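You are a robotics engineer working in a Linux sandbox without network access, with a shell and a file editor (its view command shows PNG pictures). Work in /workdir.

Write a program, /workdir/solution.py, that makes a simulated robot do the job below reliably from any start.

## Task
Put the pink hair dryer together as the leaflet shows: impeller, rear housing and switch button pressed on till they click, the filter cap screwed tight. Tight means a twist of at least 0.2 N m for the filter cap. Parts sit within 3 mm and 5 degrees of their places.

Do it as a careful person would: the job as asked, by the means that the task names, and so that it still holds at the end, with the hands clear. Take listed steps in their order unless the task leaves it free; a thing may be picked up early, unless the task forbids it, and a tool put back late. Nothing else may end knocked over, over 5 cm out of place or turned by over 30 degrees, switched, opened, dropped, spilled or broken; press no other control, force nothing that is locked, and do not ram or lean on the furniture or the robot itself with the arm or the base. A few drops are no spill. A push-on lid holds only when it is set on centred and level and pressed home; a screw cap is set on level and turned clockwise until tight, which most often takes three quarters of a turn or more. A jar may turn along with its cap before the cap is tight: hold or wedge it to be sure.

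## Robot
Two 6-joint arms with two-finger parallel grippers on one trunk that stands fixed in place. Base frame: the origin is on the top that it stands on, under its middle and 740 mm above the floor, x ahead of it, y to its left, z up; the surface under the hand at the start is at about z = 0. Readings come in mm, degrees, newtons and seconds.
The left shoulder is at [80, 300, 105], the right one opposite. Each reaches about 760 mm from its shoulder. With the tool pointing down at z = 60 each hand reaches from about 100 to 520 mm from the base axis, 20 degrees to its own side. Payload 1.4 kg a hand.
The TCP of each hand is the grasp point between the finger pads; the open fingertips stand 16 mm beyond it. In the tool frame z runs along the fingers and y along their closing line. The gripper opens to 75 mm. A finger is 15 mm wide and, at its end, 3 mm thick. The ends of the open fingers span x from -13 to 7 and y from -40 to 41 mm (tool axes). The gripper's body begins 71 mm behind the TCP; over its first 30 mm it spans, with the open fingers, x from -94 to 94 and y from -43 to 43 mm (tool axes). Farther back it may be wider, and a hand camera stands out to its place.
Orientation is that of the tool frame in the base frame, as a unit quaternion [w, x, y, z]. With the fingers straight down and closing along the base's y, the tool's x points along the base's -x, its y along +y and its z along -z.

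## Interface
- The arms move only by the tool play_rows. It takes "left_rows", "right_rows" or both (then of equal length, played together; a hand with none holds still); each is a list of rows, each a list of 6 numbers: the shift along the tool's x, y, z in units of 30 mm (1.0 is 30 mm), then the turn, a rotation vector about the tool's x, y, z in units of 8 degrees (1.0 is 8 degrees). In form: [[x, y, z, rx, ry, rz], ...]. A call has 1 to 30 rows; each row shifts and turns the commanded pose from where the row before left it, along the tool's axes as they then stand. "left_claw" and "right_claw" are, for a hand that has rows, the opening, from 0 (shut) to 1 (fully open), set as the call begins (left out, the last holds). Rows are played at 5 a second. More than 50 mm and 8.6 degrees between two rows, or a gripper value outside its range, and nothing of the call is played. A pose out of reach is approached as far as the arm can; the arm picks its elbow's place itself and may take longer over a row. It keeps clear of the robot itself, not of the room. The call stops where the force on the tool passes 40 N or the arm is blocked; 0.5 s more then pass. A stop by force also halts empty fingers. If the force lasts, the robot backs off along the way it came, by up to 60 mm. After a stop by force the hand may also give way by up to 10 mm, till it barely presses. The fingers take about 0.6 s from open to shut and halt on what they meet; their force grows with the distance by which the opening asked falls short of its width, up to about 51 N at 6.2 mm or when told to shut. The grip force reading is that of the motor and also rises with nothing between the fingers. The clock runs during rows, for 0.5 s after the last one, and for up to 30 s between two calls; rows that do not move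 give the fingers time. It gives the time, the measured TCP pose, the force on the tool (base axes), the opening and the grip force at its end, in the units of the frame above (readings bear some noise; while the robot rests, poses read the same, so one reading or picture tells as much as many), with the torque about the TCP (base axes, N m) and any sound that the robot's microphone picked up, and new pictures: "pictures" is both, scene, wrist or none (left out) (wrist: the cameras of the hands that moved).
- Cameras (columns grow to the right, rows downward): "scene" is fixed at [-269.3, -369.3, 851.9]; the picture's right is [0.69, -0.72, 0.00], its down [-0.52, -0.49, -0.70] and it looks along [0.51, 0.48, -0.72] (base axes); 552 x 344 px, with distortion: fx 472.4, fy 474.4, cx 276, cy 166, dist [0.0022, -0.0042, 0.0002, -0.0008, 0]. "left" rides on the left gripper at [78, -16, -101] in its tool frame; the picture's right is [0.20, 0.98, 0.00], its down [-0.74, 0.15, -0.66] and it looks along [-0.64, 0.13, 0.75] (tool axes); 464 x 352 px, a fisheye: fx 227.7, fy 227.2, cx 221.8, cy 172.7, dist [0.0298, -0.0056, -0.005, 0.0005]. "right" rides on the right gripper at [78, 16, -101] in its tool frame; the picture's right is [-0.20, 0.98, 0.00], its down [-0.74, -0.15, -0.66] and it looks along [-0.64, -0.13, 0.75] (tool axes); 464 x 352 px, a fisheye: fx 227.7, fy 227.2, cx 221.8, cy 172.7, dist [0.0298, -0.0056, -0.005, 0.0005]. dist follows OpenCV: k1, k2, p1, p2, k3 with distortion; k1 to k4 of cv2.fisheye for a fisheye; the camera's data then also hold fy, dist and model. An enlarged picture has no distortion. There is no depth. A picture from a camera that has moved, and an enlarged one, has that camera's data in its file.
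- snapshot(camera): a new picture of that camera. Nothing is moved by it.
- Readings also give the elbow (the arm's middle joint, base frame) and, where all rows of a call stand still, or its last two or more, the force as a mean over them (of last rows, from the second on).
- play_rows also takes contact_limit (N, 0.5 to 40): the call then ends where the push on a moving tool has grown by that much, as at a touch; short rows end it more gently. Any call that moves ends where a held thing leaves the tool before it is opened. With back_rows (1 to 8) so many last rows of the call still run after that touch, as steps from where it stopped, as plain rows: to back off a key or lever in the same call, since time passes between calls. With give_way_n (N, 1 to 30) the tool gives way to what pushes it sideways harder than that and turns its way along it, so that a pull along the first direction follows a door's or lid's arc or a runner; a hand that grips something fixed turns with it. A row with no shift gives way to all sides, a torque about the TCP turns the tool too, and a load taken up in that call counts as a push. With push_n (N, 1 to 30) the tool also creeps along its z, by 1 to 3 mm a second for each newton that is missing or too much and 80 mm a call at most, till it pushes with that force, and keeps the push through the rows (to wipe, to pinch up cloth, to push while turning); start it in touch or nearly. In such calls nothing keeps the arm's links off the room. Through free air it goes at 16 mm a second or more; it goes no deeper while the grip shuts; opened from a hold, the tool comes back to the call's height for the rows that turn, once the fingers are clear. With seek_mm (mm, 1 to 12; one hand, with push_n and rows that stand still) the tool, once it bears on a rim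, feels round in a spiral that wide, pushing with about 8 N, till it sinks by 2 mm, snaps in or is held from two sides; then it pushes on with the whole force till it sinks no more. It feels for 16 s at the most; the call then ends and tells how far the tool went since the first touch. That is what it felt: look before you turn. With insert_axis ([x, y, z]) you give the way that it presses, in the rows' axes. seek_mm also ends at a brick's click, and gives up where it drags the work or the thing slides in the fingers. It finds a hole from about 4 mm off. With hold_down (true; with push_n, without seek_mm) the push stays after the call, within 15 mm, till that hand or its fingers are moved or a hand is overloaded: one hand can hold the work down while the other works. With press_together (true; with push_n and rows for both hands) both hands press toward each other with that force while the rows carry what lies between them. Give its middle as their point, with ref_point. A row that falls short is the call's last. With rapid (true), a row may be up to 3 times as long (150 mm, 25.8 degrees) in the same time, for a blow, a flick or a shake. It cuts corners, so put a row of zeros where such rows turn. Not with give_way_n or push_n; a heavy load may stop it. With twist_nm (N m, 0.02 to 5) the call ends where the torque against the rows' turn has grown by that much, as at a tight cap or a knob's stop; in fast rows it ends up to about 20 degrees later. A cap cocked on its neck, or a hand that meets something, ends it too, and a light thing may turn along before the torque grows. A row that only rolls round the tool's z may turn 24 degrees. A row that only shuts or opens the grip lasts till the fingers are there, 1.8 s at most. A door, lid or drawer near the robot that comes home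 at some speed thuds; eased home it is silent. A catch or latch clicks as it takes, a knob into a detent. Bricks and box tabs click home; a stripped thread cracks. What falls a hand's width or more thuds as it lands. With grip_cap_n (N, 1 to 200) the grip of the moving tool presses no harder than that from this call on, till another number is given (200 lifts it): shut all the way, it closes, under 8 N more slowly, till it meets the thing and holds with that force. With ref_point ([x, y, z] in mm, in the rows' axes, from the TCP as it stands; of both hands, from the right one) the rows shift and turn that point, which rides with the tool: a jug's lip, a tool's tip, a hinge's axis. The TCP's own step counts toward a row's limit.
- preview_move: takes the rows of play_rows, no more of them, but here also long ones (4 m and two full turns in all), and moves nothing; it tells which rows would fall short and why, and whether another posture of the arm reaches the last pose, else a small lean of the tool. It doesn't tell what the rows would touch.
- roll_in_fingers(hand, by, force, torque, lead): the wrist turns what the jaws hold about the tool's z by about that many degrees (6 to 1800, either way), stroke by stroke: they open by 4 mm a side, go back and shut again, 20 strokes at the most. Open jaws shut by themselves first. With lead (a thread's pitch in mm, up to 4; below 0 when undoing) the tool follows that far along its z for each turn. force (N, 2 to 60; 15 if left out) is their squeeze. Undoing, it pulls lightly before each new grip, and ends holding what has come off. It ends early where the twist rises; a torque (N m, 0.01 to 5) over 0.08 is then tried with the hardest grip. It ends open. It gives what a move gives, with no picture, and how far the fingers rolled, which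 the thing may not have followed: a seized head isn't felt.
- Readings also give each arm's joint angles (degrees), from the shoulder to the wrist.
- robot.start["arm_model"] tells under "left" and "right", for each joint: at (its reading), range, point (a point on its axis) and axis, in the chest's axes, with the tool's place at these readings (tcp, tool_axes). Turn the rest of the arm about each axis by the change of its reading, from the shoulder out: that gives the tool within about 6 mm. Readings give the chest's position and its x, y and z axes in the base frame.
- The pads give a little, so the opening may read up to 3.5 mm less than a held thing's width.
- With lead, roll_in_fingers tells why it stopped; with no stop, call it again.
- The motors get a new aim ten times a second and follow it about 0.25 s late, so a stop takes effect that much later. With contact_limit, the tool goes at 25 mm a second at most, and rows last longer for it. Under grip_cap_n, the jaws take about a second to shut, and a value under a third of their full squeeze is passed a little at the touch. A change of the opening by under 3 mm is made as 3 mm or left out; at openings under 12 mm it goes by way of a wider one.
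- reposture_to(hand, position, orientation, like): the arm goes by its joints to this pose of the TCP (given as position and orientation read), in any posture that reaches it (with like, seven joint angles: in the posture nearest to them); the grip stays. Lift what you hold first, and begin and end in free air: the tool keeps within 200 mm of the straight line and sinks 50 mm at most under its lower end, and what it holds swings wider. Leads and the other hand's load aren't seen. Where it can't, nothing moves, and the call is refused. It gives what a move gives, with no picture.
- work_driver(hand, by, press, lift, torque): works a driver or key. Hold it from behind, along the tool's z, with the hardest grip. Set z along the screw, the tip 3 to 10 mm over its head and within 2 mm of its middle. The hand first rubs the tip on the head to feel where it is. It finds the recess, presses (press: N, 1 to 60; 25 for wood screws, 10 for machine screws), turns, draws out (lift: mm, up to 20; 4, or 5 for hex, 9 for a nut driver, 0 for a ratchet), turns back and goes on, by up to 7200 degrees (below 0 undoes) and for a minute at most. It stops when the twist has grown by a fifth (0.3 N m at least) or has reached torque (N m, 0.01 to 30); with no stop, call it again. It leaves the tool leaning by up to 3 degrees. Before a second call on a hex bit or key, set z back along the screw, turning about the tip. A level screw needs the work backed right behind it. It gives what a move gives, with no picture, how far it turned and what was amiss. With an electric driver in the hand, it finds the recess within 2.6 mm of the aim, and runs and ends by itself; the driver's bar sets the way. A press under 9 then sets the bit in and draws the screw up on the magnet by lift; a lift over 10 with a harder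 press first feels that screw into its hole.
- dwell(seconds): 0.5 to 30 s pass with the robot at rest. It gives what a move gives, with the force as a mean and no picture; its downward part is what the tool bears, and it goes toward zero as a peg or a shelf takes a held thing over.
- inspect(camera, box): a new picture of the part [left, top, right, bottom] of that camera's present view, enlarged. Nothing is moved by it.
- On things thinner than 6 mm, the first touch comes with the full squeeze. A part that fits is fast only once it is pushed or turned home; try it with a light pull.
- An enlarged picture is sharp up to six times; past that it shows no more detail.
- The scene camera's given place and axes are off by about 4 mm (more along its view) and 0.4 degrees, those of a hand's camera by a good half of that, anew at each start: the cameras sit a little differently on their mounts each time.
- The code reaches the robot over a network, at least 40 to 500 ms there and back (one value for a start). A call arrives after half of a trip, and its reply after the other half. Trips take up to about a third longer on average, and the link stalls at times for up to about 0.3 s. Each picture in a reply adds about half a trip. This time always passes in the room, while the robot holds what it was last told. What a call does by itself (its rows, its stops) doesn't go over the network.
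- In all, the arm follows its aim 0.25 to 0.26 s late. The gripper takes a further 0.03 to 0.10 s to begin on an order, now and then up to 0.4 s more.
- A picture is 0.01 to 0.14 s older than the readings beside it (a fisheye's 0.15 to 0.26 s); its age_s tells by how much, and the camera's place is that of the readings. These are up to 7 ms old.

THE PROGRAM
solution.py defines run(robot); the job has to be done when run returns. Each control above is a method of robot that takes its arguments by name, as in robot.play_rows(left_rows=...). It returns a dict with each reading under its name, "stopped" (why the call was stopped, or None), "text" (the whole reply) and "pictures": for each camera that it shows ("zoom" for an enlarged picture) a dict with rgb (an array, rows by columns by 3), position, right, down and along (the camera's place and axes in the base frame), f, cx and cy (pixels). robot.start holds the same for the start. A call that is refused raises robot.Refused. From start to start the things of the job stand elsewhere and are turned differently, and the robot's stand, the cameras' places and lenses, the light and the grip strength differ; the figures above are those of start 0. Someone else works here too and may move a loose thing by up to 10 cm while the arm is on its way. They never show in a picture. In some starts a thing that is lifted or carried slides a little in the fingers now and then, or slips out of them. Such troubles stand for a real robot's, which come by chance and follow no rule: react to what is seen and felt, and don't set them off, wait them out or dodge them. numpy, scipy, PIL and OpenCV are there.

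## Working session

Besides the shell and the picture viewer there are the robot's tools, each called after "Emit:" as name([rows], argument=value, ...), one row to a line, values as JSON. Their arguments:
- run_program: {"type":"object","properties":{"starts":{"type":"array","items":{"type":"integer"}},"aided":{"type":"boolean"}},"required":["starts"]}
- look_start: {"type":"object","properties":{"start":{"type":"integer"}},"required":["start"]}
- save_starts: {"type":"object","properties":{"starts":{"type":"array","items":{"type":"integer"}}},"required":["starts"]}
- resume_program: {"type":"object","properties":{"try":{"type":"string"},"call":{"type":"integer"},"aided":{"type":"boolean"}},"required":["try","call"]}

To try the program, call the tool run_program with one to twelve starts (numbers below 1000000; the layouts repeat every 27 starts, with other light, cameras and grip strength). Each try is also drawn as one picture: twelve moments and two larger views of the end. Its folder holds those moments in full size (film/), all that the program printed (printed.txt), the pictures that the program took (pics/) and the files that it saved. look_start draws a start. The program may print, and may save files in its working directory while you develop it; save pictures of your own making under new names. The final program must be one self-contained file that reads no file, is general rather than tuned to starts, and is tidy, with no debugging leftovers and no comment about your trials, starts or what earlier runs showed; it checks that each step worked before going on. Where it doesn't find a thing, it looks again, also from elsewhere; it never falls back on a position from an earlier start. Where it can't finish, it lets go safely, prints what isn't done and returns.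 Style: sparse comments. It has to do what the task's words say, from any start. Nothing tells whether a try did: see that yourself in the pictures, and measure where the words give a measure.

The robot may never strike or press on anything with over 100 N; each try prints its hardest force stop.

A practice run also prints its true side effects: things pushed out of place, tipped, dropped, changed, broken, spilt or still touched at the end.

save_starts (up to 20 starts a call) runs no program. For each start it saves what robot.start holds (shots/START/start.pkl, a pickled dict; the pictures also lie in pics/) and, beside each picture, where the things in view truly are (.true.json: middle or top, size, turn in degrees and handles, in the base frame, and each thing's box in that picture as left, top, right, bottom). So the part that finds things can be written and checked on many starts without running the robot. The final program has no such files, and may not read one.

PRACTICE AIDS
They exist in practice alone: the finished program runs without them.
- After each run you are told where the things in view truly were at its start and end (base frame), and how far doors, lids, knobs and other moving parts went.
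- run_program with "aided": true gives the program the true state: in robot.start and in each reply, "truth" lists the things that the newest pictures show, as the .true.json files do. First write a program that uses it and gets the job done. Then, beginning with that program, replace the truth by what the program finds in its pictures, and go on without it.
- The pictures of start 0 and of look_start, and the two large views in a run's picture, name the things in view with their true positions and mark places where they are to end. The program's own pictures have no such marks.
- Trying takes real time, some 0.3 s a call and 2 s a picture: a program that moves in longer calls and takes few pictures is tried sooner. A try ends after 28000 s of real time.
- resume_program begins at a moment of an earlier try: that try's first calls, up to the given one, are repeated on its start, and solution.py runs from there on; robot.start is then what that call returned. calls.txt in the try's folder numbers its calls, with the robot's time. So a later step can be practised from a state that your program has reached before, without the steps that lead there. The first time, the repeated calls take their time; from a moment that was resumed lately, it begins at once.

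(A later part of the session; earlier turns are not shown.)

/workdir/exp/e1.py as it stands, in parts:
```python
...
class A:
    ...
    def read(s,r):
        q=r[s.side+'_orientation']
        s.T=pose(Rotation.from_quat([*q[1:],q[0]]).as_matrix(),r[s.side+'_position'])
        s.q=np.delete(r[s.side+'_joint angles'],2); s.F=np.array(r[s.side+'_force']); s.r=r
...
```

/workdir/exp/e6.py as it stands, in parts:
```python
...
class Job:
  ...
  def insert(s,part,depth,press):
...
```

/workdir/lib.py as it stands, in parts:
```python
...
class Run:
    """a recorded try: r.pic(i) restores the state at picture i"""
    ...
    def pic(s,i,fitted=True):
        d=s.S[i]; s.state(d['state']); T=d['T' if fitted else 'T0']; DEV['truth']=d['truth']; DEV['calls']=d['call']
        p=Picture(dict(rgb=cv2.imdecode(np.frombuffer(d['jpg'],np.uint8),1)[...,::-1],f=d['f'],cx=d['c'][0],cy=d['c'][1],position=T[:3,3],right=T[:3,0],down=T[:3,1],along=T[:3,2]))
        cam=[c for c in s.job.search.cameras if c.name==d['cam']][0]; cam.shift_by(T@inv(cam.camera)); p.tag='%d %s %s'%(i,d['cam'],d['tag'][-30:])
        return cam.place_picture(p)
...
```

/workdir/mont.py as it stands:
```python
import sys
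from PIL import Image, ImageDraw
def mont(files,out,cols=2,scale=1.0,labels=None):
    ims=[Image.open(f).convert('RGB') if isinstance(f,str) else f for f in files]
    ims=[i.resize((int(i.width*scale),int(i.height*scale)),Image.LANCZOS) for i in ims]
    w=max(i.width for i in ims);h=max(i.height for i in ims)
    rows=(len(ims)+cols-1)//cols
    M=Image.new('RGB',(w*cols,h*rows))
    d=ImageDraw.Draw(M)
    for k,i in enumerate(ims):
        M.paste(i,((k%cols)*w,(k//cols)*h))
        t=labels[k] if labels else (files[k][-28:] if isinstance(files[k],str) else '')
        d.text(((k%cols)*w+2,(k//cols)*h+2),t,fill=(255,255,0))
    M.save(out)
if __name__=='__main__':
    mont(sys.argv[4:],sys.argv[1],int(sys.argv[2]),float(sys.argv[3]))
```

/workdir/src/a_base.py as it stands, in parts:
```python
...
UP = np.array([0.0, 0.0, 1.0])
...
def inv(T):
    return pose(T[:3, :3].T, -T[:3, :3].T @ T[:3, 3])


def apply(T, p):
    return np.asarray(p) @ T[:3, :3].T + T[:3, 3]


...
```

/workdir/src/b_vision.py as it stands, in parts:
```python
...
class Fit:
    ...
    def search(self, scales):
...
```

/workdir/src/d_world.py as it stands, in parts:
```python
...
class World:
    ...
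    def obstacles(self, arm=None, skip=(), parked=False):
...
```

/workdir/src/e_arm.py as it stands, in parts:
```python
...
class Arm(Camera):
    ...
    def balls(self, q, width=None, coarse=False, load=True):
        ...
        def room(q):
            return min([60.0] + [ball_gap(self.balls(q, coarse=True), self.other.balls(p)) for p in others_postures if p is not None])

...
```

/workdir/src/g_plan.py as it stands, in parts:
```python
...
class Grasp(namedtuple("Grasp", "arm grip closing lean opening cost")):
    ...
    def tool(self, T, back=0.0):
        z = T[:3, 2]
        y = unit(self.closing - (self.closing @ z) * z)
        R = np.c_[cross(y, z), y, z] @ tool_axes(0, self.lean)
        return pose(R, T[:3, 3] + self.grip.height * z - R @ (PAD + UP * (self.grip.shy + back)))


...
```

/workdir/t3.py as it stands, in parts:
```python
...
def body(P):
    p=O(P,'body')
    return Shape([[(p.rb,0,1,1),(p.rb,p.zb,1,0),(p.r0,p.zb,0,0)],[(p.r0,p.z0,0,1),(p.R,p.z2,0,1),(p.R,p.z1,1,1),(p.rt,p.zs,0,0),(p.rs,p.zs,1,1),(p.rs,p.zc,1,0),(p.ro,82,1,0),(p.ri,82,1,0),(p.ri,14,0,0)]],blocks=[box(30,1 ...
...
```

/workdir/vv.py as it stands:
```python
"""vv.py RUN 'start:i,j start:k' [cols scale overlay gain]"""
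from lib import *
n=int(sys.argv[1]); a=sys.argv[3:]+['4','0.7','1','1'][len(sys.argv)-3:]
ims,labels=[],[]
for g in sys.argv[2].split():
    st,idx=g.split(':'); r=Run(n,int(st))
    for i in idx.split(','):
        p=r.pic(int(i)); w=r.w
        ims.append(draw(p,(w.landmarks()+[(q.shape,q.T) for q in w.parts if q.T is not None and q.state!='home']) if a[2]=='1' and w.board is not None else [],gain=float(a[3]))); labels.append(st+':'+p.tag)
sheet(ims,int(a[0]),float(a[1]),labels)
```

Emit:
run_program(starts=[14,15,16,17,18,19,20,21,22,23,24,25])

```text
start 14: the program ran to its end; ended at 1078 s after 673 calls; force stops 0; side effects: none; picture: runs/022_start14/film.png
truly, at the start (base frame, mm): mica liner middle [538.0, 138.0, 44.0], turned 26.0 degrees; heater core middle [647.0, 167.0, 43.0], turned 105.0 degrees; dryer motor middle [370.0, 226.0, 37.0], turned 18.0 degrees; lint filter middle [376.0, -67.0, 22.0], turned 59.0 degrees; dryer impeller middle [269.0, 214.0, 19.0], turned -157.0 degrees; rear housing middle [467.0, 23.0, 52.0], turned 61.0 degrees; filter cap middle [233.0, -143.0, 20.0], turned 147.0 degrees; switch button middle [262.0, 105.0, 22.0], turned 25.0 degrees; dryer body middle [378.0, 93.0, 55.0], turned -136.0 degrees; dryer board middle [401.0, 94.0, 30.0], turned -136.0 degrees; dryer leaflet middle [584.0, -96.0, 133.0], turned -136.0 degrees
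truly, at the end (base frame, mm): mica liner middle [419.0, 133.0, 56.0], turned 18.0 degrees; dryer motor middle [420.0, 133.0, 109.0], turned 9.0 degrees; lint filter middle [420.0, 132.0, 159.0], turned 67.0 degrees; dryer impeller middle [419.0, 134.0, 133.0], turned -136.0 degrees; rear housing middle [420.0, 133.0, 124.0], turned 67.0 degrees; filter cap middle [420.0, 133.0, 161.0], turned -178.0 degrees; switch button middle [358.0, 74.0, 82.0], turned 44.0 degrees; dryer body middle [378.0, 93.0, 55.0], turned -136.0 degrees; dryer board middle [401.0, 94.0, 30.0], turned -136.0 degrees
Trouble: the lint filter is no longer where it was.
The hair dryer is put together.

start 15: the program ran to its end; ended at 800 s after 729 calls; force stops 0; side effects: none; picture: runs/022_start15/film.png
truly, at the start (base frame, mm): mica liner middle [559.0, 118.0, 44.0], turned -173.0 degrees; heater core middle [467.0, 230.0, 43.0], turned -173.0 degrees; dryer motor middle [461.0, 378.0, 31.0], turned -54.0 degrees; lint filter middle [364.0, -45.0, 22.0], turned -46.0 degrees; dryer impeller middle [338.0, 187.0, 25.0], turned 33.0 degrees; rear housing middle [482.0, 25.0, 52.0], turned 18.0 degrees; filter cap middle [185.0, -93.0, 17.0], turned 64.0 degrees; switch button middle [271.0, 122.0, 22.0], turned 101.0 degrees; dryer body middle [394.0, 103.0, 55.0], turned -140.0 degrees; dryer board middle [417.0, 103.0, 30.0], turned -140.0 degrees; dryer leaflet middle [587.0, -100.0, 133.0], turned -140.0 degrees
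truly, at the end (base frame, mm): mica liner middle [438.0, 139.0, 56.0], turned -168.0 degrees; heater core middle [437.0, 139.0, 55.0], turned 178.0 degrees; dryer motor middle [437.0, 139.0, 109.0], turned -28.0 degrees; lint filter middle [437.0, 139.0, 159.0], turned -25.0 degrees; dryer impeller middle [438.0, 139.0, 133.0], turned 38.0 degrees; rear housing middle [437.0, 139.0, 124.0], turned 25.0 degrees; filter cap middle [437.0, 139.0, 161.0], turned 104.0 degrees; switch button middle [372.0, 85.0, 82.0], turned 112.0 degrees; dryer body middle [393.0, 102.0, 55.0], turned -140.0 degrees; dryer board middle [417.0, 103.0, 30.0], turned -140.0 degrees
The hair dryer is put together.

start 16: the program ran to its end; ended at 1030 s after 634 calls; force stops 0; side effects: none; picture: runs/022_start16/film.png
truly, at the start (base frame, mm): mica liner middle [419.0, 284.0, 44.0], turned 40.0 degrees; heater core middle [586.0, 281.0, 43.0], turned 30.0 degrees; dryer motor middle [524.0, 405.0, 32.0], turned 179.0 degrees; lint filter middle [244.0, -68.0, 22.0], turned 123.0 degrees; dryer impeller middle [162.0, 177.0, 25.0], turned 178.0 degrees; rear housing middle [415.0, 77.0, 52.0], turned 113.0 degrees; filter cap middle [272.0, 4.0, 24.0], turned 50.0 degrees; switch button middle [204.0, 120.0, 22.0], turned -141.0 degrees; dryer body middle [328.0, 163.0, 55.0], turned -137.0 degrees; dryer board middle [351.0, 164.0, 30.0], turned -137.0 degrees; dryer leaflet middle [566.0, -1.0, 133.0], turned -137.0 degrees
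truly, at the end (base frame, mm): mica liner middle [369.0, 203.0, 56.0], turned 8.0 degrees; heater core middle [369.0, 204.0, 55.0], turned 14.0 degrees; dryer motor middle [369.0, 202.0, 109.0], turned 123.0 degrees; rear housing middle [370.0, 202.0, 124.0], turned 128.0 degrees; filter cap middle [370.0, 202.0, 161.0], turned 79.0 degrees; switch button middle [308.0, 144.0, 82.0], turned -67.0 degrees; dryer body middle [328.0, 163.0, 55.0], turned -137.0 degrees; dryer board middle [351.0, 164.0, 30.0], turned -137.0 degrees
Trouble: the lint filter is no longer where it was.
The hair dryer is put together.

start 17: the program ran to its end; ended at 1153 s after 696 calls; force stops 0; side effects: none; picture: runs/022_start17/film.png
truly, at the start (base frame, mm): mica liner middle [211.0, 22.0, 44.0], turned 50.0 degrees; heater core middle [190.0, -201.0, 22.0], turned 130.0 degrees; dryer motor middle [317.0, -199.0, 37.0], turned -126.0 degrees; lint filter middle [485.0, -33.0, 22.0], turned -111.0 degrees; dryer impeller middle [411.0, -308.0, 25.0], turned -13.0 degrees; rear housing middle [567.0, -157.0, 52.0], turned 56.0 degrees; filter cap middle [570.0, -290.0, 24.0], turned 26.0 degrees; switch button middle [446.0, -369.0, 22.0], turned 119.0 degrees; dryer body middle [410.0, -135.0, 55.0], turned -49.0 degrees; dryer board middle [410.0, -112.0, 30.0], turned -49.0 degrees; dryer leaflet middle [611.0, 60.0, 133.0], turned -49.0 degrees
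truly, at the end (base frame, mm): lint filter middle [372.0, -92.0, 159.0], turned -81.0 degrees; rear housing middle [372.0, -92.0, 124.0], turned 73.0 degrees; filter cap middle [372.0, -92.0, 161.0], turned 59.0 degrees; switch button middle [428.0, -157.0, 82.0], turned 175.0 degrees; dryer body middle [410.0, -136.0, 55.0], turned -49.0 degrees; dryer board middle [410.0, -112.0, 30.0], turned -49.0 degrees
The hair dryer is put together.

start 18: the program ran to its end; ended at 883 s after 714 calls; force stops 0; side effects: none; picture: runs/022_start18/film.png
truly, at the start (base frame, mm): mica liner middle [591.0, 152.0, 44.0], turned 121.0 degrees; heater core middle [628.0, 334.0, 22.0], turned -51.0 degrees; dryer motor middle [431.0, 264.0, 37.0], turned -176.0 degrees; lint filter middle [286.0, -68.0, 22.0], turned -107.0 degrees; dryer impeller middle [320.0, 289.0, 25.0], turned 121.0 degrees; rear housing middle [219.0, 37.0, 52.0], turned -18.0 degrees; filter cap middle [455.0, 98.0, 24.0], turned 121.0 degrees; switch button middle [113.0, 182.0, 9.0], turned 32.0 degrees; dryer body middle [355.0, 127.0, 55.0], turned -140.0 degrees; dryer board middle [378.0, 127.0, 30.0], turned -140.0 degrees; dryer leaflet middle [557.0, -72.0, 133.0], turned -139.0 degrees
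truly, at the end (base frame, mm): heater core middle [400.0, 164.0, 55.0], turned 36.0 degrees; dryer motor middle [399.0, 165.0, 109.0], turned 162.0 degrees; lint filter middle [399.0, 163.0, 159.0], turned -69.0 degrees; dryer impeller middle [400.0, 165.0, 133.0], turned 130.0 degrees; rear housing middle [399.0, 164.0, 124.0], turned 20.0 degrees; filter cap middle [399.0, 164.0, 161.0], turned 114.0 degrees; switch button middle [334.0, 109.0, 82.0], turned 126.0 degrees; dryer body middle [355.0, 127.0, 55.0], turned -140.0 degrees; dryer board middle [378.0, 127.0, 30.0], turned -140.0 degrees
Trouble: the dryer impeller is no longer where it was.
The hair dryer is put together.

start 19: the program ran to its end; ended at 1025 s after 697 calls; force stops 0; side effects: none; picture: runs/022_start19/film.png
truly, at the start (base frame, mm): mica liner middle [338.0, 99.0, 44.0], turned -153.0 degrees; heater core middle [208.0, 1.0, 43.0], turned 155.0 degrees; dryer motor middle [382.0, -219.0, 37.0], turned 134.0 degrees; lint filter middle [624.0, -200.0, 22.0], turned -120.0 degrees; dryer impeller middle [182.0, -82.0, 25.0], turned -13.0 degrees; rear housing middle [473.0, -39.0, 52.0], turned 59.0 degrees; filter cap middle [544.0, -332.0, 24.0], turned 61.0 degrees; switch button middle [254.0, -141.0, 22.0], turned 163.0 degrees; dryer body middle [413.0, -146.0, 55.0], turned -47.0 degrees; dryer board middle [412.0, -123.0, 30.0], turned -47.0 degrees; dryer leaflet middle [607.0, 57.0, 133.0], turned -47.0 degrees
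truly, at the end (base frame, mm): mica liner middle [374.0, -104.0, 56.0], turned 178.0 degrees; heater core middle [374.0, -103.0, 55.0], turned 125.0 degrees; lint filter middle [374.0, -104.0, 159.0], turned -120.0 degrees; rear housing middle [374.0, -104.0, 124.0], turned 67.0 degrees; filter cap middle [374.0, -104.0, 161.0], turned 92.0 degrees; switch button middle [432.0, -166.0, 82.0], turned 157.0 degrees; dryer body middle [414.0, -146.0, 55.0], turned -47.0 degrees; dryer board middle [412.0, -123.0, 30.0], turned -47.0 degrees
Trouble: the right arm stopped: stopped in row 6 (right hand): the held thing left the tool; the commanded pose is now the measured one.
Trouble: the right arm stopped: stopped in row 7 (right hand): the held thing left the tool; the commanded pose is now the measured one.
The hair dryer is put together.

start 20: the program ran to its end; ended at 801 s after 654 calls; force stops 0; side effects: none; picture: runs/022_start20/film.png
truly, at the start (base frame, mm): mica liner middle [668.0, 320.0, 25.0], turned -61.0 degrees; heater core middle [355.0, 299.0, 43.0], turned 150.0 degrees; dryer motor middle [448.0, 407.0, 37.0], turned 143.0 degrees; lint filter middle [268.0, -111.0, 22.0], turned 136.0 degrees; dryer impeller middle [286.0, 363.0, 25.0], turned 102.0 degrees; rear housing middle [82.0, -144.0, 38.0], turned 109.0 degrees; filter cap middle [243.0, 27.0, 24.0], turned 36.0 degrees; switch button middle [112.0, 137.0, 22.0], turned -69.0 degrees; dryer body middle [309.0, 167.0, 55.0], turned -128.0 degrees; dryer board middle [332.0, 171.0, 30.0], turned -128.0 degrees; dryer leaflet middle [540.0, 7.0, 133.0], turned -128.0 degrees
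truly, at the end (base frame, mm): mica liner middle [345.0, 212.0, 56.0], turned -45.0 degrees; heater core middle [345.0, 212.0, 55.0], turned 134.0 degrees; dryer motor middle [345.0, 211.0, 109.0], turned 109.0 degrees; lint filter middle [346.0, 211.0, 159.0], turned 179.0 degrees; dryer impeller middle [346.0, 211.0, 133.0], turned 72.0 degrees; rear housing middle [345.0, 211.0, 124.0], turned 114.0 degrees; filter cap middle [345.0, 211.0, 161.0], turned 95.0 degrees; switch button middle [292.0, 145.0, 82.0], turned 13.0 degrees; dryer body middle [309.0, 166.0, 55.0], turned -129.0 degrees; dryer board middle [332.0, 171.0, 30.0], turned -128.0 degrees
The hair dryer is put together.

start 21: the program ran to its end; ended at 1044 s after 647 calls; force stops 0; side effects: none; picture: runs/022_start21/film.png
truly, at the start (base frame, mm): mica liner middle [459.0, 381.0, 44.0], turned 39.0 degrees; heater core middle [634.0, 255.0, 43.0], turned 65.0 degrees; dryer motor middle [580.0, 335.0, 32.0], turned 146.0 degrees; lint filter middle [202.0, -119.0, 8.0], turned -134.0 degrees; dryer impeller middle [221.0, 172.0, 21.0], turned 178.0 degrees; rear housing middle [425.0, -12.0, 52.0], turned -133.0 degrees; filter cap middle [267.0, 3.0, 24.0], turned 110.0 degrees; switch button middle [243.0, 85.0, 22.0], turned 3.0 degrees; dryer body middle [377.0, 105.0, 55.0], turned -133.0 degrees; dryer board middle [400.0, 107.0, 30.0], turned -133.0 degrees; dryer leaflet middle [593.0, -74.0, 133.0], turned -133.0 degrees
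truly, at the end (base frame, mm): mica liner middle [416.0, 146.0, 56.0], turned 10.0 degrees; heater core middle [417.0, 146.0, 55.0], turned 40.0 degrees; dryer motor middle [417.0, 146.0, 109.0], turned 124.0 degrees; lint filter middle [417.0, 146.0, 159.0], turned -53.0 degrees; rear housing middle [417.0, 146.0, 124.0], turned -112.0 degrees; filter cap middle [417.0, 146.0, 161.0], turned 72.0 degrees; switch button middle [358.0, 84.0, 82.0], turned 83.0 degrees; dryer body middle [377.0, 104.0, 55.0], turned -134.0 degrees; dryer board middle [400.0, 107.0, 30.0], turned -133.0 degrees
Trouble: the left arm stopped: stopped in row 6 (left hand): the held thing left the tool; the commanded pose is now the measured one.
Trouble: the dryer motor is no longer where it was.
The hair dryer is put together.

start 22: the program ran to its end; ended at 345 s after 162 calls; force stops 0; side effects: none; picture: runs/022_start22/film.png
truly, at the start (base frame, mm): mica liner middle [266.0, -280.0, 44.0], turned 45.0 degrees; heater core middle [212.0, -56.0, 43.0], turned -25.0 degrees; dryer motor middle [168.0, -240.0, 31.0], turned -152.0 degrees; lint filter middle [400.0, -89.0, 22.0], turned -113.0 degrees; dryer impeller middle [85.0, -91.0, 25.0], turned -1.0 degrees; rear housing middle [547.0, -364.0, 46.0], turned 134.0 degrees; filter cap middle [524.0, -236.0, 24.0], turned 18.0 degrees; switch button middle [371.0, -318.0, 22.0], turned 126.0 degrees; dryer body middle [335.0, -175.0, 55.0], turned -47.0 degrees; dryer board middle [334.0, -152.0, 30.0], turned -47.0 degrees; dryer leaflet middle [528.0, 28.0, 133.0], turned -47.0 degrees
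truly, at the end (base frame, mm): mica liner middle [295.0, -135.0, 56.0], turned 80.0 degrees; heater core middle [294.0, -135.0, 55.0], turned -50.0 degrees; dryer motor middle [168.0, -240.0, 31.0], turned -152.0 degrees; lint filter middle [400.0, -89.0, 22.0], turned -113.0 degrees; dryer impeller middle [85.0, -91.0, 25.0], turned -1.0 degrees; rear housing middle [547.0, -364.0, 46.0], turned 134.0 degrees; filter cap middle [524.0, -236.0, 24.0], turned 18.0 degrees; switch button middle [371.0, -318.0, 22.0], turned 126.0 degrees; dryer body middle [335.0, -176.0, 55.0], turned -46.0 degrees; dryer board middle [334.0, -152.0, 30.0], turned -47.0 degrees
: the arm would meet the robot's body; short by 7.0 mm and 3.0 degrees).
Trouble: the right arm stopped: right hand out of reach, approached as far as the arm can: row 1 (row 1: the arm would meet the robot's body; short by 7.0 mm and 3.0 degrees).
Trouble: the right arm stopped: right hand out of reach, approached as far as the arm can: row 1 (row 1: the arm would meet the robot's body; short by 7.0 mm and 3.0 degrees).
Trouble: the right arm stopped: right hand out of reach, approached as far as the arm can: row 1 (row 1: the arm would meet the robot's body; short by 8.0 mm and 3.0 degrees).
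Trouble: the right arm stopped: right hand out of reach, approached as far as the arm can: row 1 (row 1: the arm would meet the robot's body; short by 8.0 mm and 3.0 degrees).
Trouble: the right arm stopped: right hand out of reach, approached as far as the arm can: row 1 (row 1: the arm would meet the robot's body; short by 7.0 mm and 3.0 degrees).
Trouble: the right arm stopped: right hand out of reach, approached as far as the arm can: row 1 (row 1: the arm would meet the robot's body; short by 8.0 mm and 3.0 degrees).
Trouble: the right arm stopped: right hand out of reach, approached as far as the arm can: row 1 (row 1: the arm would meet the robot's body; short by 8.0 mm and 3.0 degrees).
Trouble: the right arm stopped: right hand out of reach, approached as far as the arm can: row 1 (row 1: the arm would meet the robot's body; short by 7.0 mm and 3.0 degrees).
Trouble: the right arm stopped: right hand out of reach, approached as far as the arm can: row 1 (row 1: the arm would meet the robot's body; short by 8.0 mm and 3.0 degrees).
Trouble: the right arm stopped: right hand out of reach, approached as far as the arm can: row 1 (row 1: the arm would meet the robot's body; short by 8.0 mm and 3.0 degrees).
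Trouble: the right arm stopped: right hand out of reach, approached as far as the arm can: row 1 (row 1: the arm would meet the robot's body; short by 7.0 mm and 3.0 degrees).
Trouble: the right arm stopped: right hand out of reach, approached as far as the arm can: row 1 (row 1: the arm would meet the robot's body; short by 8.0 mm and 3.0 degrees).
Trouble: the right arm stopped: right hand out of reach, approached as far as the arm can: row 1 (row 1: the arm would meet the robot's body; short by 7.0 mm and 3.0 degrees).
Trouble: the dryer motor could not be put in.
Not done: dryer motor, dryer impeller, rear housing, lint filter, filter cap, switch button.

start 23: the program ran to its end; ended at 927 s after 682 calls; force stops 0; side effects: none; picture: runs/022_start23/film.png
truly, at the start (base frame, mm): mica liner middle [140.0, -20.0, 44.0], turned -110.0 degrees; heater core middle [246.0, -145.0, 43.0], turned -133.0 degrees; dryer motor middle [230.0, 7.0, 37.0], turned 42.0 degrees; lint filter middle [514.0, -235.0, 22.0], turned -52.0 degrees; dryer impeller middle [324.0, -263.0, 25.0], turned 135.0 degrees; rear housing middle [439.0, -33.0, 52.0], turned 58.0 degrees; filter cap middle [601.0, -297.0, 19.0], turned -42.0 degrees; switch button middle [196.0, -73.0, 22.0], turned 73.0 degrees; dryer body middle [383.0, -127.0, 55.0], turned -47.0 degrees; dryer board middle [382.0, -103.0, 30.0], turned -47.0 degrees; dryer leaflet middle [577.0, 76.0, 133.0], turned -47.0 degrees
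truly, at the end (base frame, mm): dryer motor middle [343.0, -84.0, 109.0], turned 20.0 degrees; lint filter middle [344.0, -84.0, 159.0], turned -32.0 degrees; rear housing middle [344.0, -84.0, 124.0], turned 33.0 degrees; filter cap middle [344.0, -84.0, 161.0], turned 10.0 degrees; switch button middle [401.0, -146.0, 82.0], turned 56.0 degrees; dryer body middle [383.0, -127.0, 55.0], turned -47.0 degrees; dryer board middle [382.0, -103.0, 30.0], turned -47.0 degrees
Trouble: the mica liner is no longer where it was.
The hair dryer is put together.

start 24: the program ran to its end; ended at 792 s after 617 calls; force stops 0; side effects: none; picture: runs/022_start24/film.png
truly, at the start (base frame, mm): mica liner middle [98.0, -100.0, 44.0], turned -105.0 degrees; heater core middle [243.0, -31.0, 43.0], turned -134.0 degrees; dryer motor middle [173.0, -173.0, 37.0], turned -87.0 degrees; lint filter middle [618.0, -221.0, 22.0], turned 83.0 degrees; dryer impeller middle [312.0, -230.0, 25.0], turned -147.0 degrees; rear housing middle [468.0, -132.0, 52.0], turned 47.0 degrees; filter cap middle [518.0, -253.0, 24.0], turned 46.0 degrees; switch button middle [231.0, -213.0, 22.0], turned 132.0 degrees; dryer body middle [349.0, -154.0, 55.0], turned -44.0 degrees; dryer board middle [347.0, -131.0, 30.0], turned -44.0 degrees; dryer leaflet middle [553.0, 42.0, 133.0], turned -44.0 degrees
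truly, at the end (base frame, mm): heater core middle [307.0, -116.0, 55.0], turned -156.0 degrees; lint filter middle [308.0, -115.0, 159.0], turned 120.0 degrees; rear housing middle [308.0, -115.0, 124.0], turned 53.0 degrees; filter cap middle [308.0, -115.0, 161.0], turned 67.0 degrees; switch button middle [369.0, -174.0, 82.0], turned 174.0 degrees; dryer body middle [350.0, -155.0, 55.0], turned -44.0 degrees; dryer board middle [347.0, -131.0, 30.0], turned -44.0 degrees
The hair dryer is put together.

start 25: the program ran to its end; ended at 1029 s after 986 calls; force stops 3, the hardest at 45 N; side effects: hd body tipped; picture: runs/022_start25/film.png
truly, at the start (base frame, mm): mica liner middle [462.0, 220.0, 44.0], turned -8.0 degrees; heater core middle [322.0, 304.0, 43.0], turned 142.0 degrees; dryer motor middle [533.0, 291.0, 37.0], turned -141.0 degrees; lint filter middle [231.0, -21.0, 22.0], turned -97.0 degrees; dryer impeller middle [227.0, 201.0, 25.0], turned 179.0 degrees; rear housing middle [377.0, 15.0, 52.0], turned -135.0 degrees; filter cap middle [147.0, -82.0, 17.0], turned -136.0 degrees; dryer body middle [333.0, 134.0, 55.0], turned -135.0 degrees; dryer board middle [357.0, 135.0, 30.0], turned -135.0 degrees; dryer leaflet middle [543.0, -52.0, 133.0], turned -135.0 degrees
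truly, at the end (base frame, mm): mica liner middle [428.0, 132.0, 50.0], turned 63.0 degrees; heater core middle [430.0, 130.0, 49.0], turned -101.0 degrees; dryer motor middle [474.0, 104.0, 46.0], turned -120.0 degrees; dryer impeller middle [495.0, 92.0, 44.0], turned -116.0 degrees; rear housing middle [484.0, 98.0, 47.0], turned -123.0 degrees; filter cap middle [519.0, 77.0, 44.0], turned -113.0 degrees; dryer board middle [356.0, 135.0, 30.0], turned -135.0 degrees; dryer body middle [395.0, 85.0, 44.0], turned -121.0 degrees; dryer leaflet middle [543.0, -52.0, 133.0], turned -135.0 degrees
Trouble: the filter cap is no longer where it was.
Trouble: the switch button did not click.
Trouble: the left arm stopped: stopped in row 10 (left hand): the force on the tool passed its limit at 44 N (the readings are from after the stop); the commanded pose is now the measured one.
Trouble: the left arm stopped: stopped in row 7 (left hand): the force on the tool passed its limit at 45 N (the readings are from after the stop); the commanded pose is now the measured one.
Trouble: the left arm stopped: stopped in row 5 (left hand): the force on the tool passed its limit at 42 N (the readings are from after the stop); the commanded pose is now the measured one.
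Trouble: the switch button is not on the dryer.
Trouble: the right arm stopped: right hand out of reach, approached as far as the arm can: row 18 (row 18: the arm would meet the other arm; short by 12.0 mm and 1.0 degrees).
Trouble: the right arm stopped: right hand out of reach, approached as far as the arm can: row 16 (row 16: the arm would meet the other arm; short by 25.0 mm and 1.0 degrees).
Trouble: no free way for the right arm.
Trouble: no free way for the right arm.
Trouble: no free way for the right arm.
Trouble: no free way for the right arm.
Trouble: no free way for the right arm.
Trouble: no free way for the right arm.
Trouble: no free way for the right arm.
Trouble: no free way for the right arm.
Trouble: no free way for the right arm.
Trouble: no free way for the right arm.
Trouble: no free way for the right arm.
Trouble: no free way for the right arm.
Trouble: no free way for the right arm.
Trouble: no free way for the right arm.
Trouble: the switch button could not be put in.
Trouble: no free way for the right arm.
Trouble: no free way for the right arm.
Not done: switch button.
```

```bash
cd /workdir; grep -E "button|TROUBLE" runs/022_start25/log.txt | cut -c1-150 | head -24; sed -n '/FETCH switch/,/TROUBLE/p' runs/022_start25/log.txt | grep -vE "focus|miss|short" | head -30 | cut -c1-170
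```

```text
c53 p42   examine switch button False [95.8 -0.32 21.2] 0.50 () 0.00
c54 p43   examine switch button False [-59.8 -0.18 7.20] 0.31 (scene) 0.01
c56 p45   examine switch button False [297.6 307.1 21.2] 0.27 (right scene) 0.08
c56 p45   examine switch button False [99.3 -18.0 7.20] 0.23 () 0.08
c59 p47   examine switch button True [95.8 -0.32 21.2] 0.50 (left) 0.99
c59 p47  found switch button 0.99 ?
c363 p188 TROUBLE the filter cap is no longer where it was
c475 p230 FETCH switch button (3.05 left h13 lean40 world40 az-22 open31 cost2.2) False
c486 p235 PUT IN switch button left h13 lean40 world40 az0 open38 cost0.2
c668 p294 TROUBLE the switch button did not click
c672 p295 TROUBLE the left arm stopped: stopped in row 10 (left hand): the force on the tool passed its limit at 44 N (the readings are from after the
c678 p298 TROUBLE the left arm stopped: stopped in row 7 (left hand): the force on the tool passed its limit at 45 N (the readings are from after the 
c684 p301 TROUBLE the left arm stopped: stopped in row 5 (left hand): the force on the tool passed its limit at 42 N (the readings are from after the 
c684 p301 PUT IN switch button left h13 lean39 world39 az0 open38 cost0.4
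c709 p311 TROUBLE the switch button is not on the dryer
c725 p323   examine switch button False [131.4 275.4 7.20] 0.27 (right scene) 0.14
c727 p325   examine switch button False [294.1 374.3 7.20] 0.23 (right scene) 0.14
c729 p327   examine switch button False [99.5 264.8 7.20] 0.22 (right scene) 0.14
c731 p329   examine switch button False [333.0 377.8 7.20] 0.21 (right scene) 0.14
c737 p333   examine switch button True [131.4 275.4 7.20] 0.27 (right scene) 0.14
c743 p337   examine switch button True [294.1 374.3 7.20] 0.23 (left right) 0.14
c750 p342   examine switch button False [470.6 48.9 21.2] 0.26 (right left) 0.13
c752 p344   examine switch button False [332.7 3.02 21.2] 0.25 (right left) 0.13
c753 p345   examine switch button False [368.1 109.1 21.2] 0.14 (right) 0.21
c475 p230 FETCH switch button (3.05 left h13 lean40 world40 az-22 open31 cost2.2) False
c477 p231    sight left 0.87 91.43 1.84 [0.64 1.27 -1.75 0.46 -0.08 0.21]
c478 p232    look 1.07 (0.79 0.83 0.69) [-0.67 -0.78 -1.19 -0.09 0.16 0.01] ?
c480 p233    look 1.14 (0.84 0.96 0.82) [0.09 0.75 2.00 0.16 0.11 -0.00] ?
c482 p234    look 1.11 (0.82 0.90 0.81) [0.13 -0.71 1.05 -0.10 0.05 -0.00] ?
c484 p234   closed 16.70 54.90 [0.67 0.26 1.37] [-0.39 -1.12 0.48] ?
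c486 p235    held 1.10 (0.81 0.80 0.61) [0.29 0.83 0.33 -0.42 0.17 -0.01] ?
c486 p235 -- checkpoint t=516 cpu=74 real=1509
c486 p235 PUT IN switch button left h13 lean40 world40 az0 open38 cost0.2
c488 p236    sight left 0.41 219.76 1.17 [1.02 -0.82 0.81 -0.18 -0.34 -0.12]
c488 p236   witness 0.97 right [54.6 -40.2 88.0 83.5 87.8 -2.18]
c490 p238   gauge 0.67 87.42 [0.99 -0.61 -0.34 0.28 0.28 -0.01] [0.30 -1.30 1.40] AT [0.66 -2.60 93.8] [-0.40 0.91]
c500 p240   gauge 0.62 104.94 [-0.66 0.52 0.20 0.17 -0.07 0.01] [-0.60 -1.90 2.60] AT [1.01 -1.84 72.5] [-0.67 1.30]
c509 p242   gauge 0.64 103.27 [-0.00 -0.07 0.03 -0.17 0.04 0.00] [-2.40 -1.90 2.10] AT [1.26 -2.87 72.1] [-0.26 2.01]
c518 p244   gauge 0.63 104.27 [-0.04 0.07 -0.03 0.17 0.01 -0.00] [-3.50 0.00 0.00] AT [0.23 -0.86 72.3] [0.12 0.41]
c519 p244   peck [-3.09 -0.34 3.16] AT [2.89 -6.16 70.6] [0.82 0.65]
c521 p246   gauge 0.67 102.58 [-0.02 -0.02 0.02 -0.03 0.05 0.00] [-3.09 -0.34 3.16] AT [3.10 -6.24 70.8] [0.88 0.64]
c524 p248   gauge 0.67 101.88 [0.04 -0.00 -0.04 0.06 0.02 -0.00] [-3.39 0.02 4.61] AT [3.77 -7.32 70.6] [1.04 0.60]
c527 p250   gauge 0.69 102.16 [-0.15 0.13 0.11 -0.12 0.01 0.00] [-3.66 -0.33 4.72] AT [4.89 -10.1 69.8] [1.24 0.95]
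c537 p252   gauge 0.62 103.28 [0.05 -0.03 -0.05 0.05 -0.02 -0.00] [-1.30 -0.40 -0.90] AT [1.60 -1.67 72.5] [0.12 1.24]
c546 p254   gauge 0.62 104.55 [-0.15 0.14 0.05 0.12 -0.00 0.00] [-1.70 -0.60 3.60] AT [1.23 -0.95 72.6] [-0.93 0.76]
c555 p256   gauge 0.63 105.48 [0.02 -0.13 -0.02 -0.05 0.03 0.00] [-1.70 -1.50 2.20] AT [0.71 -1.65 72.5] [-0.62 1.18]
c556 p256   peck [-3.62 0.22 6.19] AT [2.99 -7.26 70.4] [-0.34 1.96]
c558 p258   gauge 0.67 103.24 [0.34 -0.23 -0.12 0.09 -0.06 -0.00] [-3.62 0.22 6.19] AT [3.32 -7.20 70.0] [-0.41 1.80]
c561 p260   gauge 0.66 103.20 [0.05 0.01 -0.01 -0.02 0.04 -0.00] [-3.31 -0.55 6.48] AT [4.46 -8.68 69.7] [-0.28 2.01]
c564 p262   gauge 0.68 101.04 [-0.08 0.08 0.04 -0.04 0.06 -0.00] [-3.62 -0.79 6.41] AT [5.74 -12.2 68.6] [-0.00 2.40]
c574 p264   gauge 0.66 104.10 [-0.13 0.06 0.06 0.08 -0.04 0.00] [-1.70 -2.60 3.30] AT [1.45 -1.80 72.3] [-0.43 1.59]
c583 p266   gauge 0.64 105.38 [-0.19 0.17 0.05 0.14 0.04 0.00] [-1.10 -2.10 3.40] AT [0.95 -1.75 72.4] [-0.38 1.43]
c592 p268   gauge 0.65 104.17 [0.13 -0.15 -0.04 -0.12 0.03 -0.00] [-1.90 -1.80 2.30] AT [0.87 -1.87 72.3] [-0.70 1.03]
c593 p268   peck [-3.65 0.05 6.41] AT [3.16 -7.11 70.5] [-0.47 1.59]
```

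```bash
cd /workdir && sed -n '/FETCH dryer motor/,$p' runs/022_start22/log.txt | grep -vE "focus|checkpoint|!!" | head -14 | cut -c1-210
```

```text
c128 p68 FETCH dryer motor False (6.02 right h27 lean-35 world8 az16 open48 cost0.1 [213.8 4.08 14.0] [0.00 0.00 1.00] right h27 lean-35 world35 az86 open48 cost1.8)
c130 p69    sight right 0.86 75.90 2.26 [1.17 1.23 -1.47 0.32 -0.21 -0.30]
c133 p72    look 1.27 (0.87 0.53 0.87) [-1.65 1.68 3.26 0.42 0.57 0.36] ?
c135 p73    look 1.31 (0.89 0.46 0.88) [0.27 1.15 -0.29 0.13 0.06 0.09] ?
c136 p73 TROUBLE the right arm stopped: right hand out of reach, approached as far as the arm can: row 1 (row 1: the arm would meet the robot's body; short by 3.0 mm and 0.0 degrees)
c139 p73 FETCH dryer motor False (6.24 right h27 lean-5 world26 az-56 open48 cost2.1 [197.9 -66.2 14.0] [0.00 0.00 1.00] right h27 lean-5 world5 az1 open48 cost0.1)
c140 p73 TROUBLE the right arm stopped: right hand out of reach, approached as far as the arm can: row 5 (row 5: the arm would meet the robot's body; short by 4.0 mm and 6.0 degrees)
c140 p73 FETCH dryer motor False (6.25 right h27 lean-5 world26 az-56 open48 cost2.1 [197.9 -66.2 14.0] [0.00 0.00 1.00] right h27 lean-5 world5 az1 open48 cost0.1)
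c141 p73 TROUBLE the right arm stopped: right hand out of reach, approached as far as the arm can: row 1 (row 1: the arm would meet the robot's body; short by 8.0 mm and 3.0 degrees)
c141 p73 FETCH dryer motor False (6.25 right h27 lean-5 world26 az-56 open48 cost2.1 [197.9 -66.2 14.0] [0.00 0.00 1.00] right h27 lean-5 world5 az1 open48 cost0.1)
c142 p73 TROUBLE the right arm stopped: right hand out of reach, approached as far as the arm can: row 1 (row 1: the arm would meet the robot's body; short by 8.0 mm and 3.0 degrees)
c142 p73 FETCH dryer motor False (6.25 right h27 lean-5 world26 az-56 open48 cost2.1 [197.9 -66.2 14.0] [0.00 0.00 1.00] right h27 lean-5 world5 az1 open48 cost0.1)
c143 p73 TROUBLE the right arm stopped: right hand out of reach, approached as far as the arm can: row 1 (row 1: the arm would meet the robot's body; short by 7.0 mm and 3.0 degrees)
c143 p73 FETCH dryer motor False (6.25 right h27 lean-5 world26 az-56 open48 cost2.1 [197.9 -66.2 14.0] [0.00 0.00 1.00] right h27 lean-5 world5 az1 open48 cost0.1)
```

```bash
cd /workdir && python vv.py 22 '25:243,244,249,250,294,298' 3 0.7 1; cat > /tmp/q.py <<'E'
import sys; sys.path.insert(0,'/workdir')
from lib import *
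r=Run(22,25)
for i in (239,243,245,249):
    r.pic(i); w=r.w; a=w.arms[0]; th=w.obstacles(a,skip=[w.parts[7]]); B=a.balls(a.q,load=False); ro=th.room(B[:,:3])-B[:,3]; k=np.argsort(ro)[:3]
    print(i,a.q,a.aim-a.q,[(apply(inv(a.tool),B[j,:3]).round(),B[j,3].round(),ro[j].round(1)) for j in k], 'cap top in tool',apply(inv(a.tool),w.body[:3,3]+UP*158))
r=Run(22,22); r.pic(73); a=r.w.arms[1]; print(a.q,a.tool[:3,3])
for c,st in r.points[5:8]: print(c,st['arms'][1]['q'])
r=Run(21,7); print([ (c,st['arms'][0]['q']) for c,st in r.points[3:6]]); r.pic(83); a=r.w.arms[0]; print(a.q,a.tool[:3,3])
E
python /tmp/q.py | sed 's/array//g; s/np.float64//g'
```

```text
239 [ 35.7  -19.7  131.98  24.57  87.48  -1.07] [-0.77 -0.62  0.75  3.42  0.77 -0.29] [(([ 7., -7., 16.]), (0.0), (9.0)), (([ 7., 10., 16.]), (0.0), (9.2)), (([  7., -10.,  16.]), (0.0), (11.1))] cap top in tool [-55.76  84.73 -40.39]
243 [ 35.75 -18.9  130.9   26.01  87.59  -1.39] [-0.79  0.47 -0.61  1.45  0.99 -0.27] [(([ 7., -7., 16.]), (0.0), (8.7)), (([ 7., 10., 16.]), (0.0), (9.4)), (([  7., -10.,  16.]), (0.0), (10.7))] cap top in tool [-55.08  84.82 -40.9 ]
245 [ 35.78 -17.09 129.88  25.73  86.81  -1.42] [-0.28  1.2   0.3   0.99  1.37 -0.33] [(([ 7., 10., 16.]), (0.0), (7.5)), (([ 7., 13., 16.]), (0.0), (9.5)), (([ 7., -7., 16.]), (0.0), (10.0))] cap top in tool [-51.29  86.33 -47.38]
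249 [ 35.89 -16.02 129.37  25.3   86.36  -1.33] [-0.39  1.12  0.82  1.43  1.82 -0.42] [(([ 8., 10., 16.]), (0.0), (8.2)), (([ 8., 13., 16.]), (0.0), (9.7)), (([ 8., 10.,  8.]), (0.0), (10.2))] cap top in tool [-48.89  87.56 -51.68]
[ 30.57 -12.11 130.78  71.99  89.53  -9.34] [ 173.44 -242.25   69.87]
126 [ 31.9   -9.17 101.83  63.4   87.2    1.  ]
128 [ 31.81  -9.17 101.85  63.46  87.15   0.95]
139 [ 30.   -12.72 124.3   78.35  89.4   -9.1 ]
[(106, ([ 57.69, -40.4 ,  88.6 ,  83.49,  88.25,  -1.85])), (133, ([60.71, 24.35, 80.4 , 77.95, 89.09, -0.81])), (142, ([ 61.17, -44.49, 156.12,  17.41,  89.92,  -0.2 ]))]
[ 61.19 -44.15 155.83  17.62  89.93  -0.16] [174.84  80.44  77.05]
```

View /workdir/view/a.png

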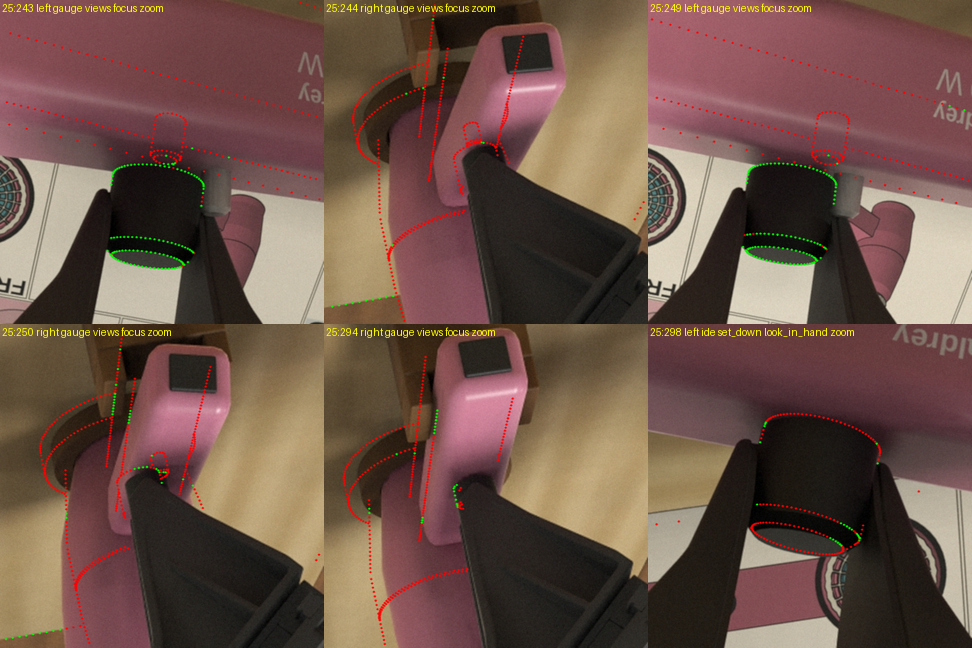

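```bash
cd /workdir && sed -n '/PUT IN filter cap/,/FETCH switch/p' runs/022_start25/log.txt | grep -vE "miss|short" | cut -c1-170 | tail -32; python vv.py 22 '25:220,222,224,225,226,227,228,229' 4 0.55 1
```

```text
c415 p216    focus left 0.59 129.30 [-0.08 -0.10 -0.11 0.08 0.06 -0.00]
c416 p217    focus right 0.63 164.06 [0.58 0.82 -0.35 -0.05 0.06 0.00]
c416 p217   gauge 0.63 324.77 [0.09 -0.03 -0.06 0.01 -0.05 0.00] [-1.00 0.80 -1.40] AT [0.18 0.47 150.5] [-0.88 0.44]
c421 p218    focus left 0.60 125.68 [0.25 0.17 0.10 -0.02 0.04 0.00]
c422 p219    focus right 0.64 164.42 [0.19 0.32 -0.12 -0.07 0.02 0.00]
c422 p219   gauge 0.63 324.72 [0.09 -0.02 -0.04 -0.05 -0.04 0.00] [-1.20 0.40 -1.30] AT [-1.00 0.72 150.6] [-0.55 0.24]
c423 p219   peck [-2.19 0.95 -0.47] AT [0.61 -0.57 142.0] [0.79 -0.37]
c424 p220    focus left 0.61 121.72 [0.36 -0.50 0.17 0.15 0.21 0.00]
c425 p221    focus right 0.56 143.57 [0.80 0.16 -0.04 0.05 0.25 -0.00]
c425 p221   gauge 0.68 323.21 [-0.13 0.03 0.07 -0.23 -0.42 0.01] [-2.19 0.95 -0.47] AT [0.32 0.07 142.1] [0.19 0.01]
c426 p221   deep [2.09 -0.43 2.81] AT [0.16 -0.04 142.2] [0.03 -0.04]
c431 p221   turned 30.00 [0.08 0.10 0.07 0.09 0.09] [-3.02 0.23 0.59] 58.30  (0.04 0.02 0.04)
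c434 p221 -- checkpoint t=442 cpu=71 real=1218
c435 p222    focus left 0.53 134.29 [-0.99 0.90 -0.86 -0.05 0.20 -0.00]
c436 p223    focus right 0.58 146.23 [-0.46 0.41 -0.22 -0.20 -0.13 -0.00]
c436 p223   on dryer 0.79 AT [0.47 -0.03 141.8] [-0.29 0.10]
c436 p223 TIGHTEN right h100 lean80 world80 az51 open75 cost2.9 left h14 lean30 world30 az-31 open75 cost1.8
c438 p224    sight left 0.67 186.41 1.85 [0.56 0.20 -0.78 0.00 0.14 0.46]
c440 p225    sight right 0.51 171.03 9.82 [13.3 -4.58 -2.34 0.38 -0.34 -0.77]
c441 p226    focus right 0.28 205.32 [-0.75 1.53 0.38 -0.30 -0.61 0.00]
c441 p226    focus right 0.32 209.62 [-0.89 1.76 0.05 -1.44 -1.10 -0.05]
c443 p227    focus right 0.30 199.71 [-1.29 1.23 -1.16 -0.23 -0.54 -0.00]
c443 p227    focus right 0.36 205.15 [-1.29 0.92 -2.09 -2.25 -0.77 0.35]
c445 p228    focus right 0.33 204.13 [-0.20 -0.25 -3.85 -0.16 -0.42 -0.00]
c445 p228    focus right 0.32 201.50 [-0.89 -1.30 4.75 -1.76 -1.19 0.01]
c452 p228   holding 63.90 [-0.74 -0.77 0.15] AT [0.00 0.00 141.5] [0.00 0.00]
c454 p229    focus left 0.54 419.82 [1.83 0.83 -0.76 0.22 0.42 -0.15]
c463 p229   grip 58.30 [-0.25 0.92 4.17] AT [0.00 0.00 141.5] [0.00 0.00] False
c466 p229   turned 18.00 [0.09 0.09 0.82] [-4.84 -1.00 0.40] 58.30  (0.60 0.42 -0.57)
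c475 p230    sight right 0.46 137.85 5.23 [-2.86 0.97 0.09 0.26 0.41 0.65]
c475 p230 -- checkpoint t=501 cpu=73 real=1480
c475 p230 FETCH switch button (3.05 left h13 lean40 world40 az-22 open31 cost2.2) False
```

View /workdir/view/a.png

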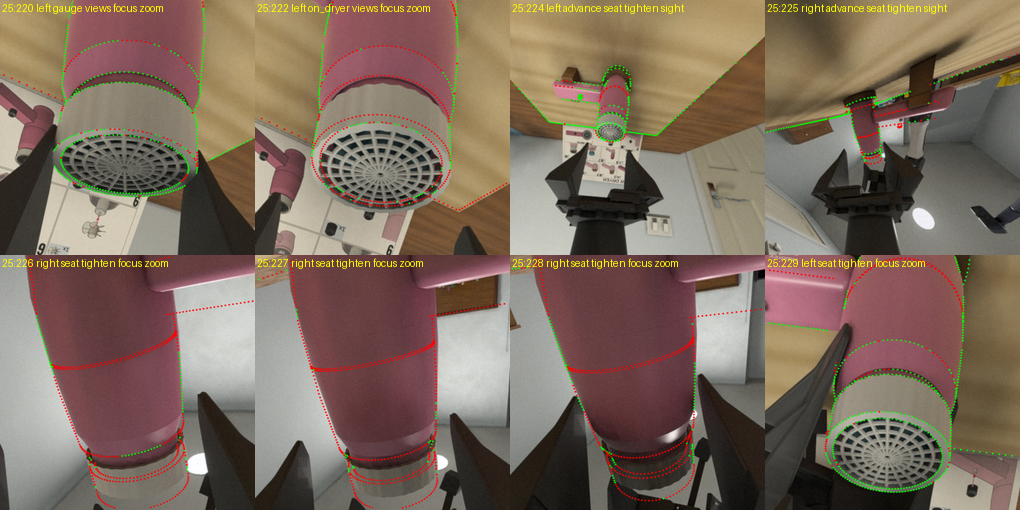

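```bash
cd /workdir && cat > ho.py <<'E'
import sys,glob,re
for n in sys.argv[1:]:
  for f in sorted(glob.glob('runs/%03d_start*/log.txt'%int(n))):
    t=open(f).read()
    for m in re.finditer(r'TIGHTEN(.*?)(?=checkpoint|END)',t,re.S):
        s=m[1]; h=s.split(); L=s.split('holding')[0]
        si=re.findall(r'sight \w+ (\S+) \S+ (\S+) \[(\S+ \S+ \S+)',L)[1:2]
        tq=[max(abs(float(x)) for x in g.split()) for g in re.findall(r'turned .*\((.*)\)',s)]
        print(re.search(r'start(\d+)',f)[1],h[1],h[2][4:],h[4],'|',h[9][4:],h[11],*si[0] if si else '','| F',*re.findall(r'focus \w+ 0(\S+)',L),'| w',*re.findall(r'holding (\S+)',s),'tq',max(tq[:-1]+[0]),tq[-1:])
E
python ho.py 21 22
```

```text
0 h100 80 az61 | 30 az-10 0.62 5.60 -0.54 -0.67 -5.63 | F .48 .51 .51 | w 65.70 tq 0.3 [0.81]
10 h100 80 az51 | 30 az-20 0.64 1.87 -0.57 -1.07 1.07 | F .50 .51 .55 | w 65.50 tq 0.18 [0.75]
3 h100 80 az51 | 30 az-30 0.54 6.23 -4.23 -5.38 -2.72 | F .44 .46 .51 | w 66.00 tq 0.18 [0.35]
30 h100 80 az51 | 30 az-30 0.61 9.34 -6.64 -3.82 -5.90 | F .48 .47 .54 | w 66.30 tq 0.27 [0.48]
34 h100 80 az-41 | 35 az41 0.63 8.74 1.81 4.64 -2.34 | F .50 .51 .57 | w 66.10 tq 0.24 [0.46]
36 h100 80 az-51 | 35 az41 0.67 6.35 7.16 7.95 1.86 | F .51 .53 .55 | w 65.90 tq 0.32 [0.46]
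38 h100 80 az51 | 30 az-31 0.58 1.91 -0.75 -1.50 2.05 | F .53 .55 .60 | w 65.50 tq 0.32 [0.53]
39 h100 80 az-41 | 35 az41 0.61 7.21 5.31 7.16 2.44 | F .47 .48 .51 | w 65.70 tq 0.27 [0.45]
4 h100 80 az-41 | 35 az41 0.65 2.47 1.30 1.19 0.52 | F .46 .51 .53 | w 65.90 tq 0.21 [0.49]
5 h100 80 az51 | 30 az-41 0.62 2.88 1.59 -1.88 2.33 | F .51 .52 .59 | w 66.10 tq 0.37 [0.3]
6 h100 80 az41 | 35 az-31 0.62 16.03 5.33 -6.65 0.87 | F .49 .53 .56 | w 65.50 tq 0.21 [0.48]
7 h100 80 az-41 | 35 az41 0.62 2.88 -1.31 1.96 0.87 | F .46 .47 .50 | w 65.60 tq 0.22 [0.57]
14 h100 80 az51 | 35 az-20 0.72 4.22 -1.78 -1.78 1.58 | F .52 .57 .60 | w 66.10 tq 0.27 [0.55]
15 h100 80 az41 | 35 az-30 0.64 5.20 -2.10 -1.75 1.19 | F .49 .52 .58 | w 65.50 tq 0.26 [0.43]
16 h100 80 az51 | 30 az-41 0.67 3.55 2.23 -4.98 -2.27 | F .52 .56 .62 | w 66.50 tq 0.33 [0.54]
17 h100 80 az-61 | 35 az51 0.59 3.07 1.08 3.03 -0.41 | F .45 .47 .48 | w 66.40 tq 0.32 [0.58]
18 h100 80 az51 | 35 az-20 0.67 3.16 0.20 0.38 -0.99 | F .45 .55 .61 | w 66.10 tq 0.4 [0.64]
19 h100 80 az-51 | 35 az41 0.67 4.83 5.41 7.96 -0.16 | F .47 .51 .52 | w 66.10 tq 0.36 [0.52]
20 h100 80 az51 | 30 az-41 0.71 5.10 7.00 -2.86 1.26 | F .53 .56 .56 | w 66.00 tq 0.24 [0.53]
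21 h100 80 az61 | 30 az-30 0.63 3.01 5.03 -3.31 -0.59 | F .46 .57 .62 | w 65.70 tq 0.26 [0.61]
23 h100 80 az-51 | 35 az31 0.55 20.16 1.14 10.4 3.70 | F .45 .48 .50 | w 65.80 tq 0.23 [0.46]
24 h100 80 az-41 | 35 az31 0.60 7.10 -4.50 7.12 0.12 | F .44 .49 .50 | w 66.00 tq 0.22 [0.5]
25 h100 80 az51 | 30 az-31 0.51 9.82 13.3 -4.58 -2.34 | F .28 .32 .30 .36 .33 .32 | w 63.90 tq 0 [0.6]
```

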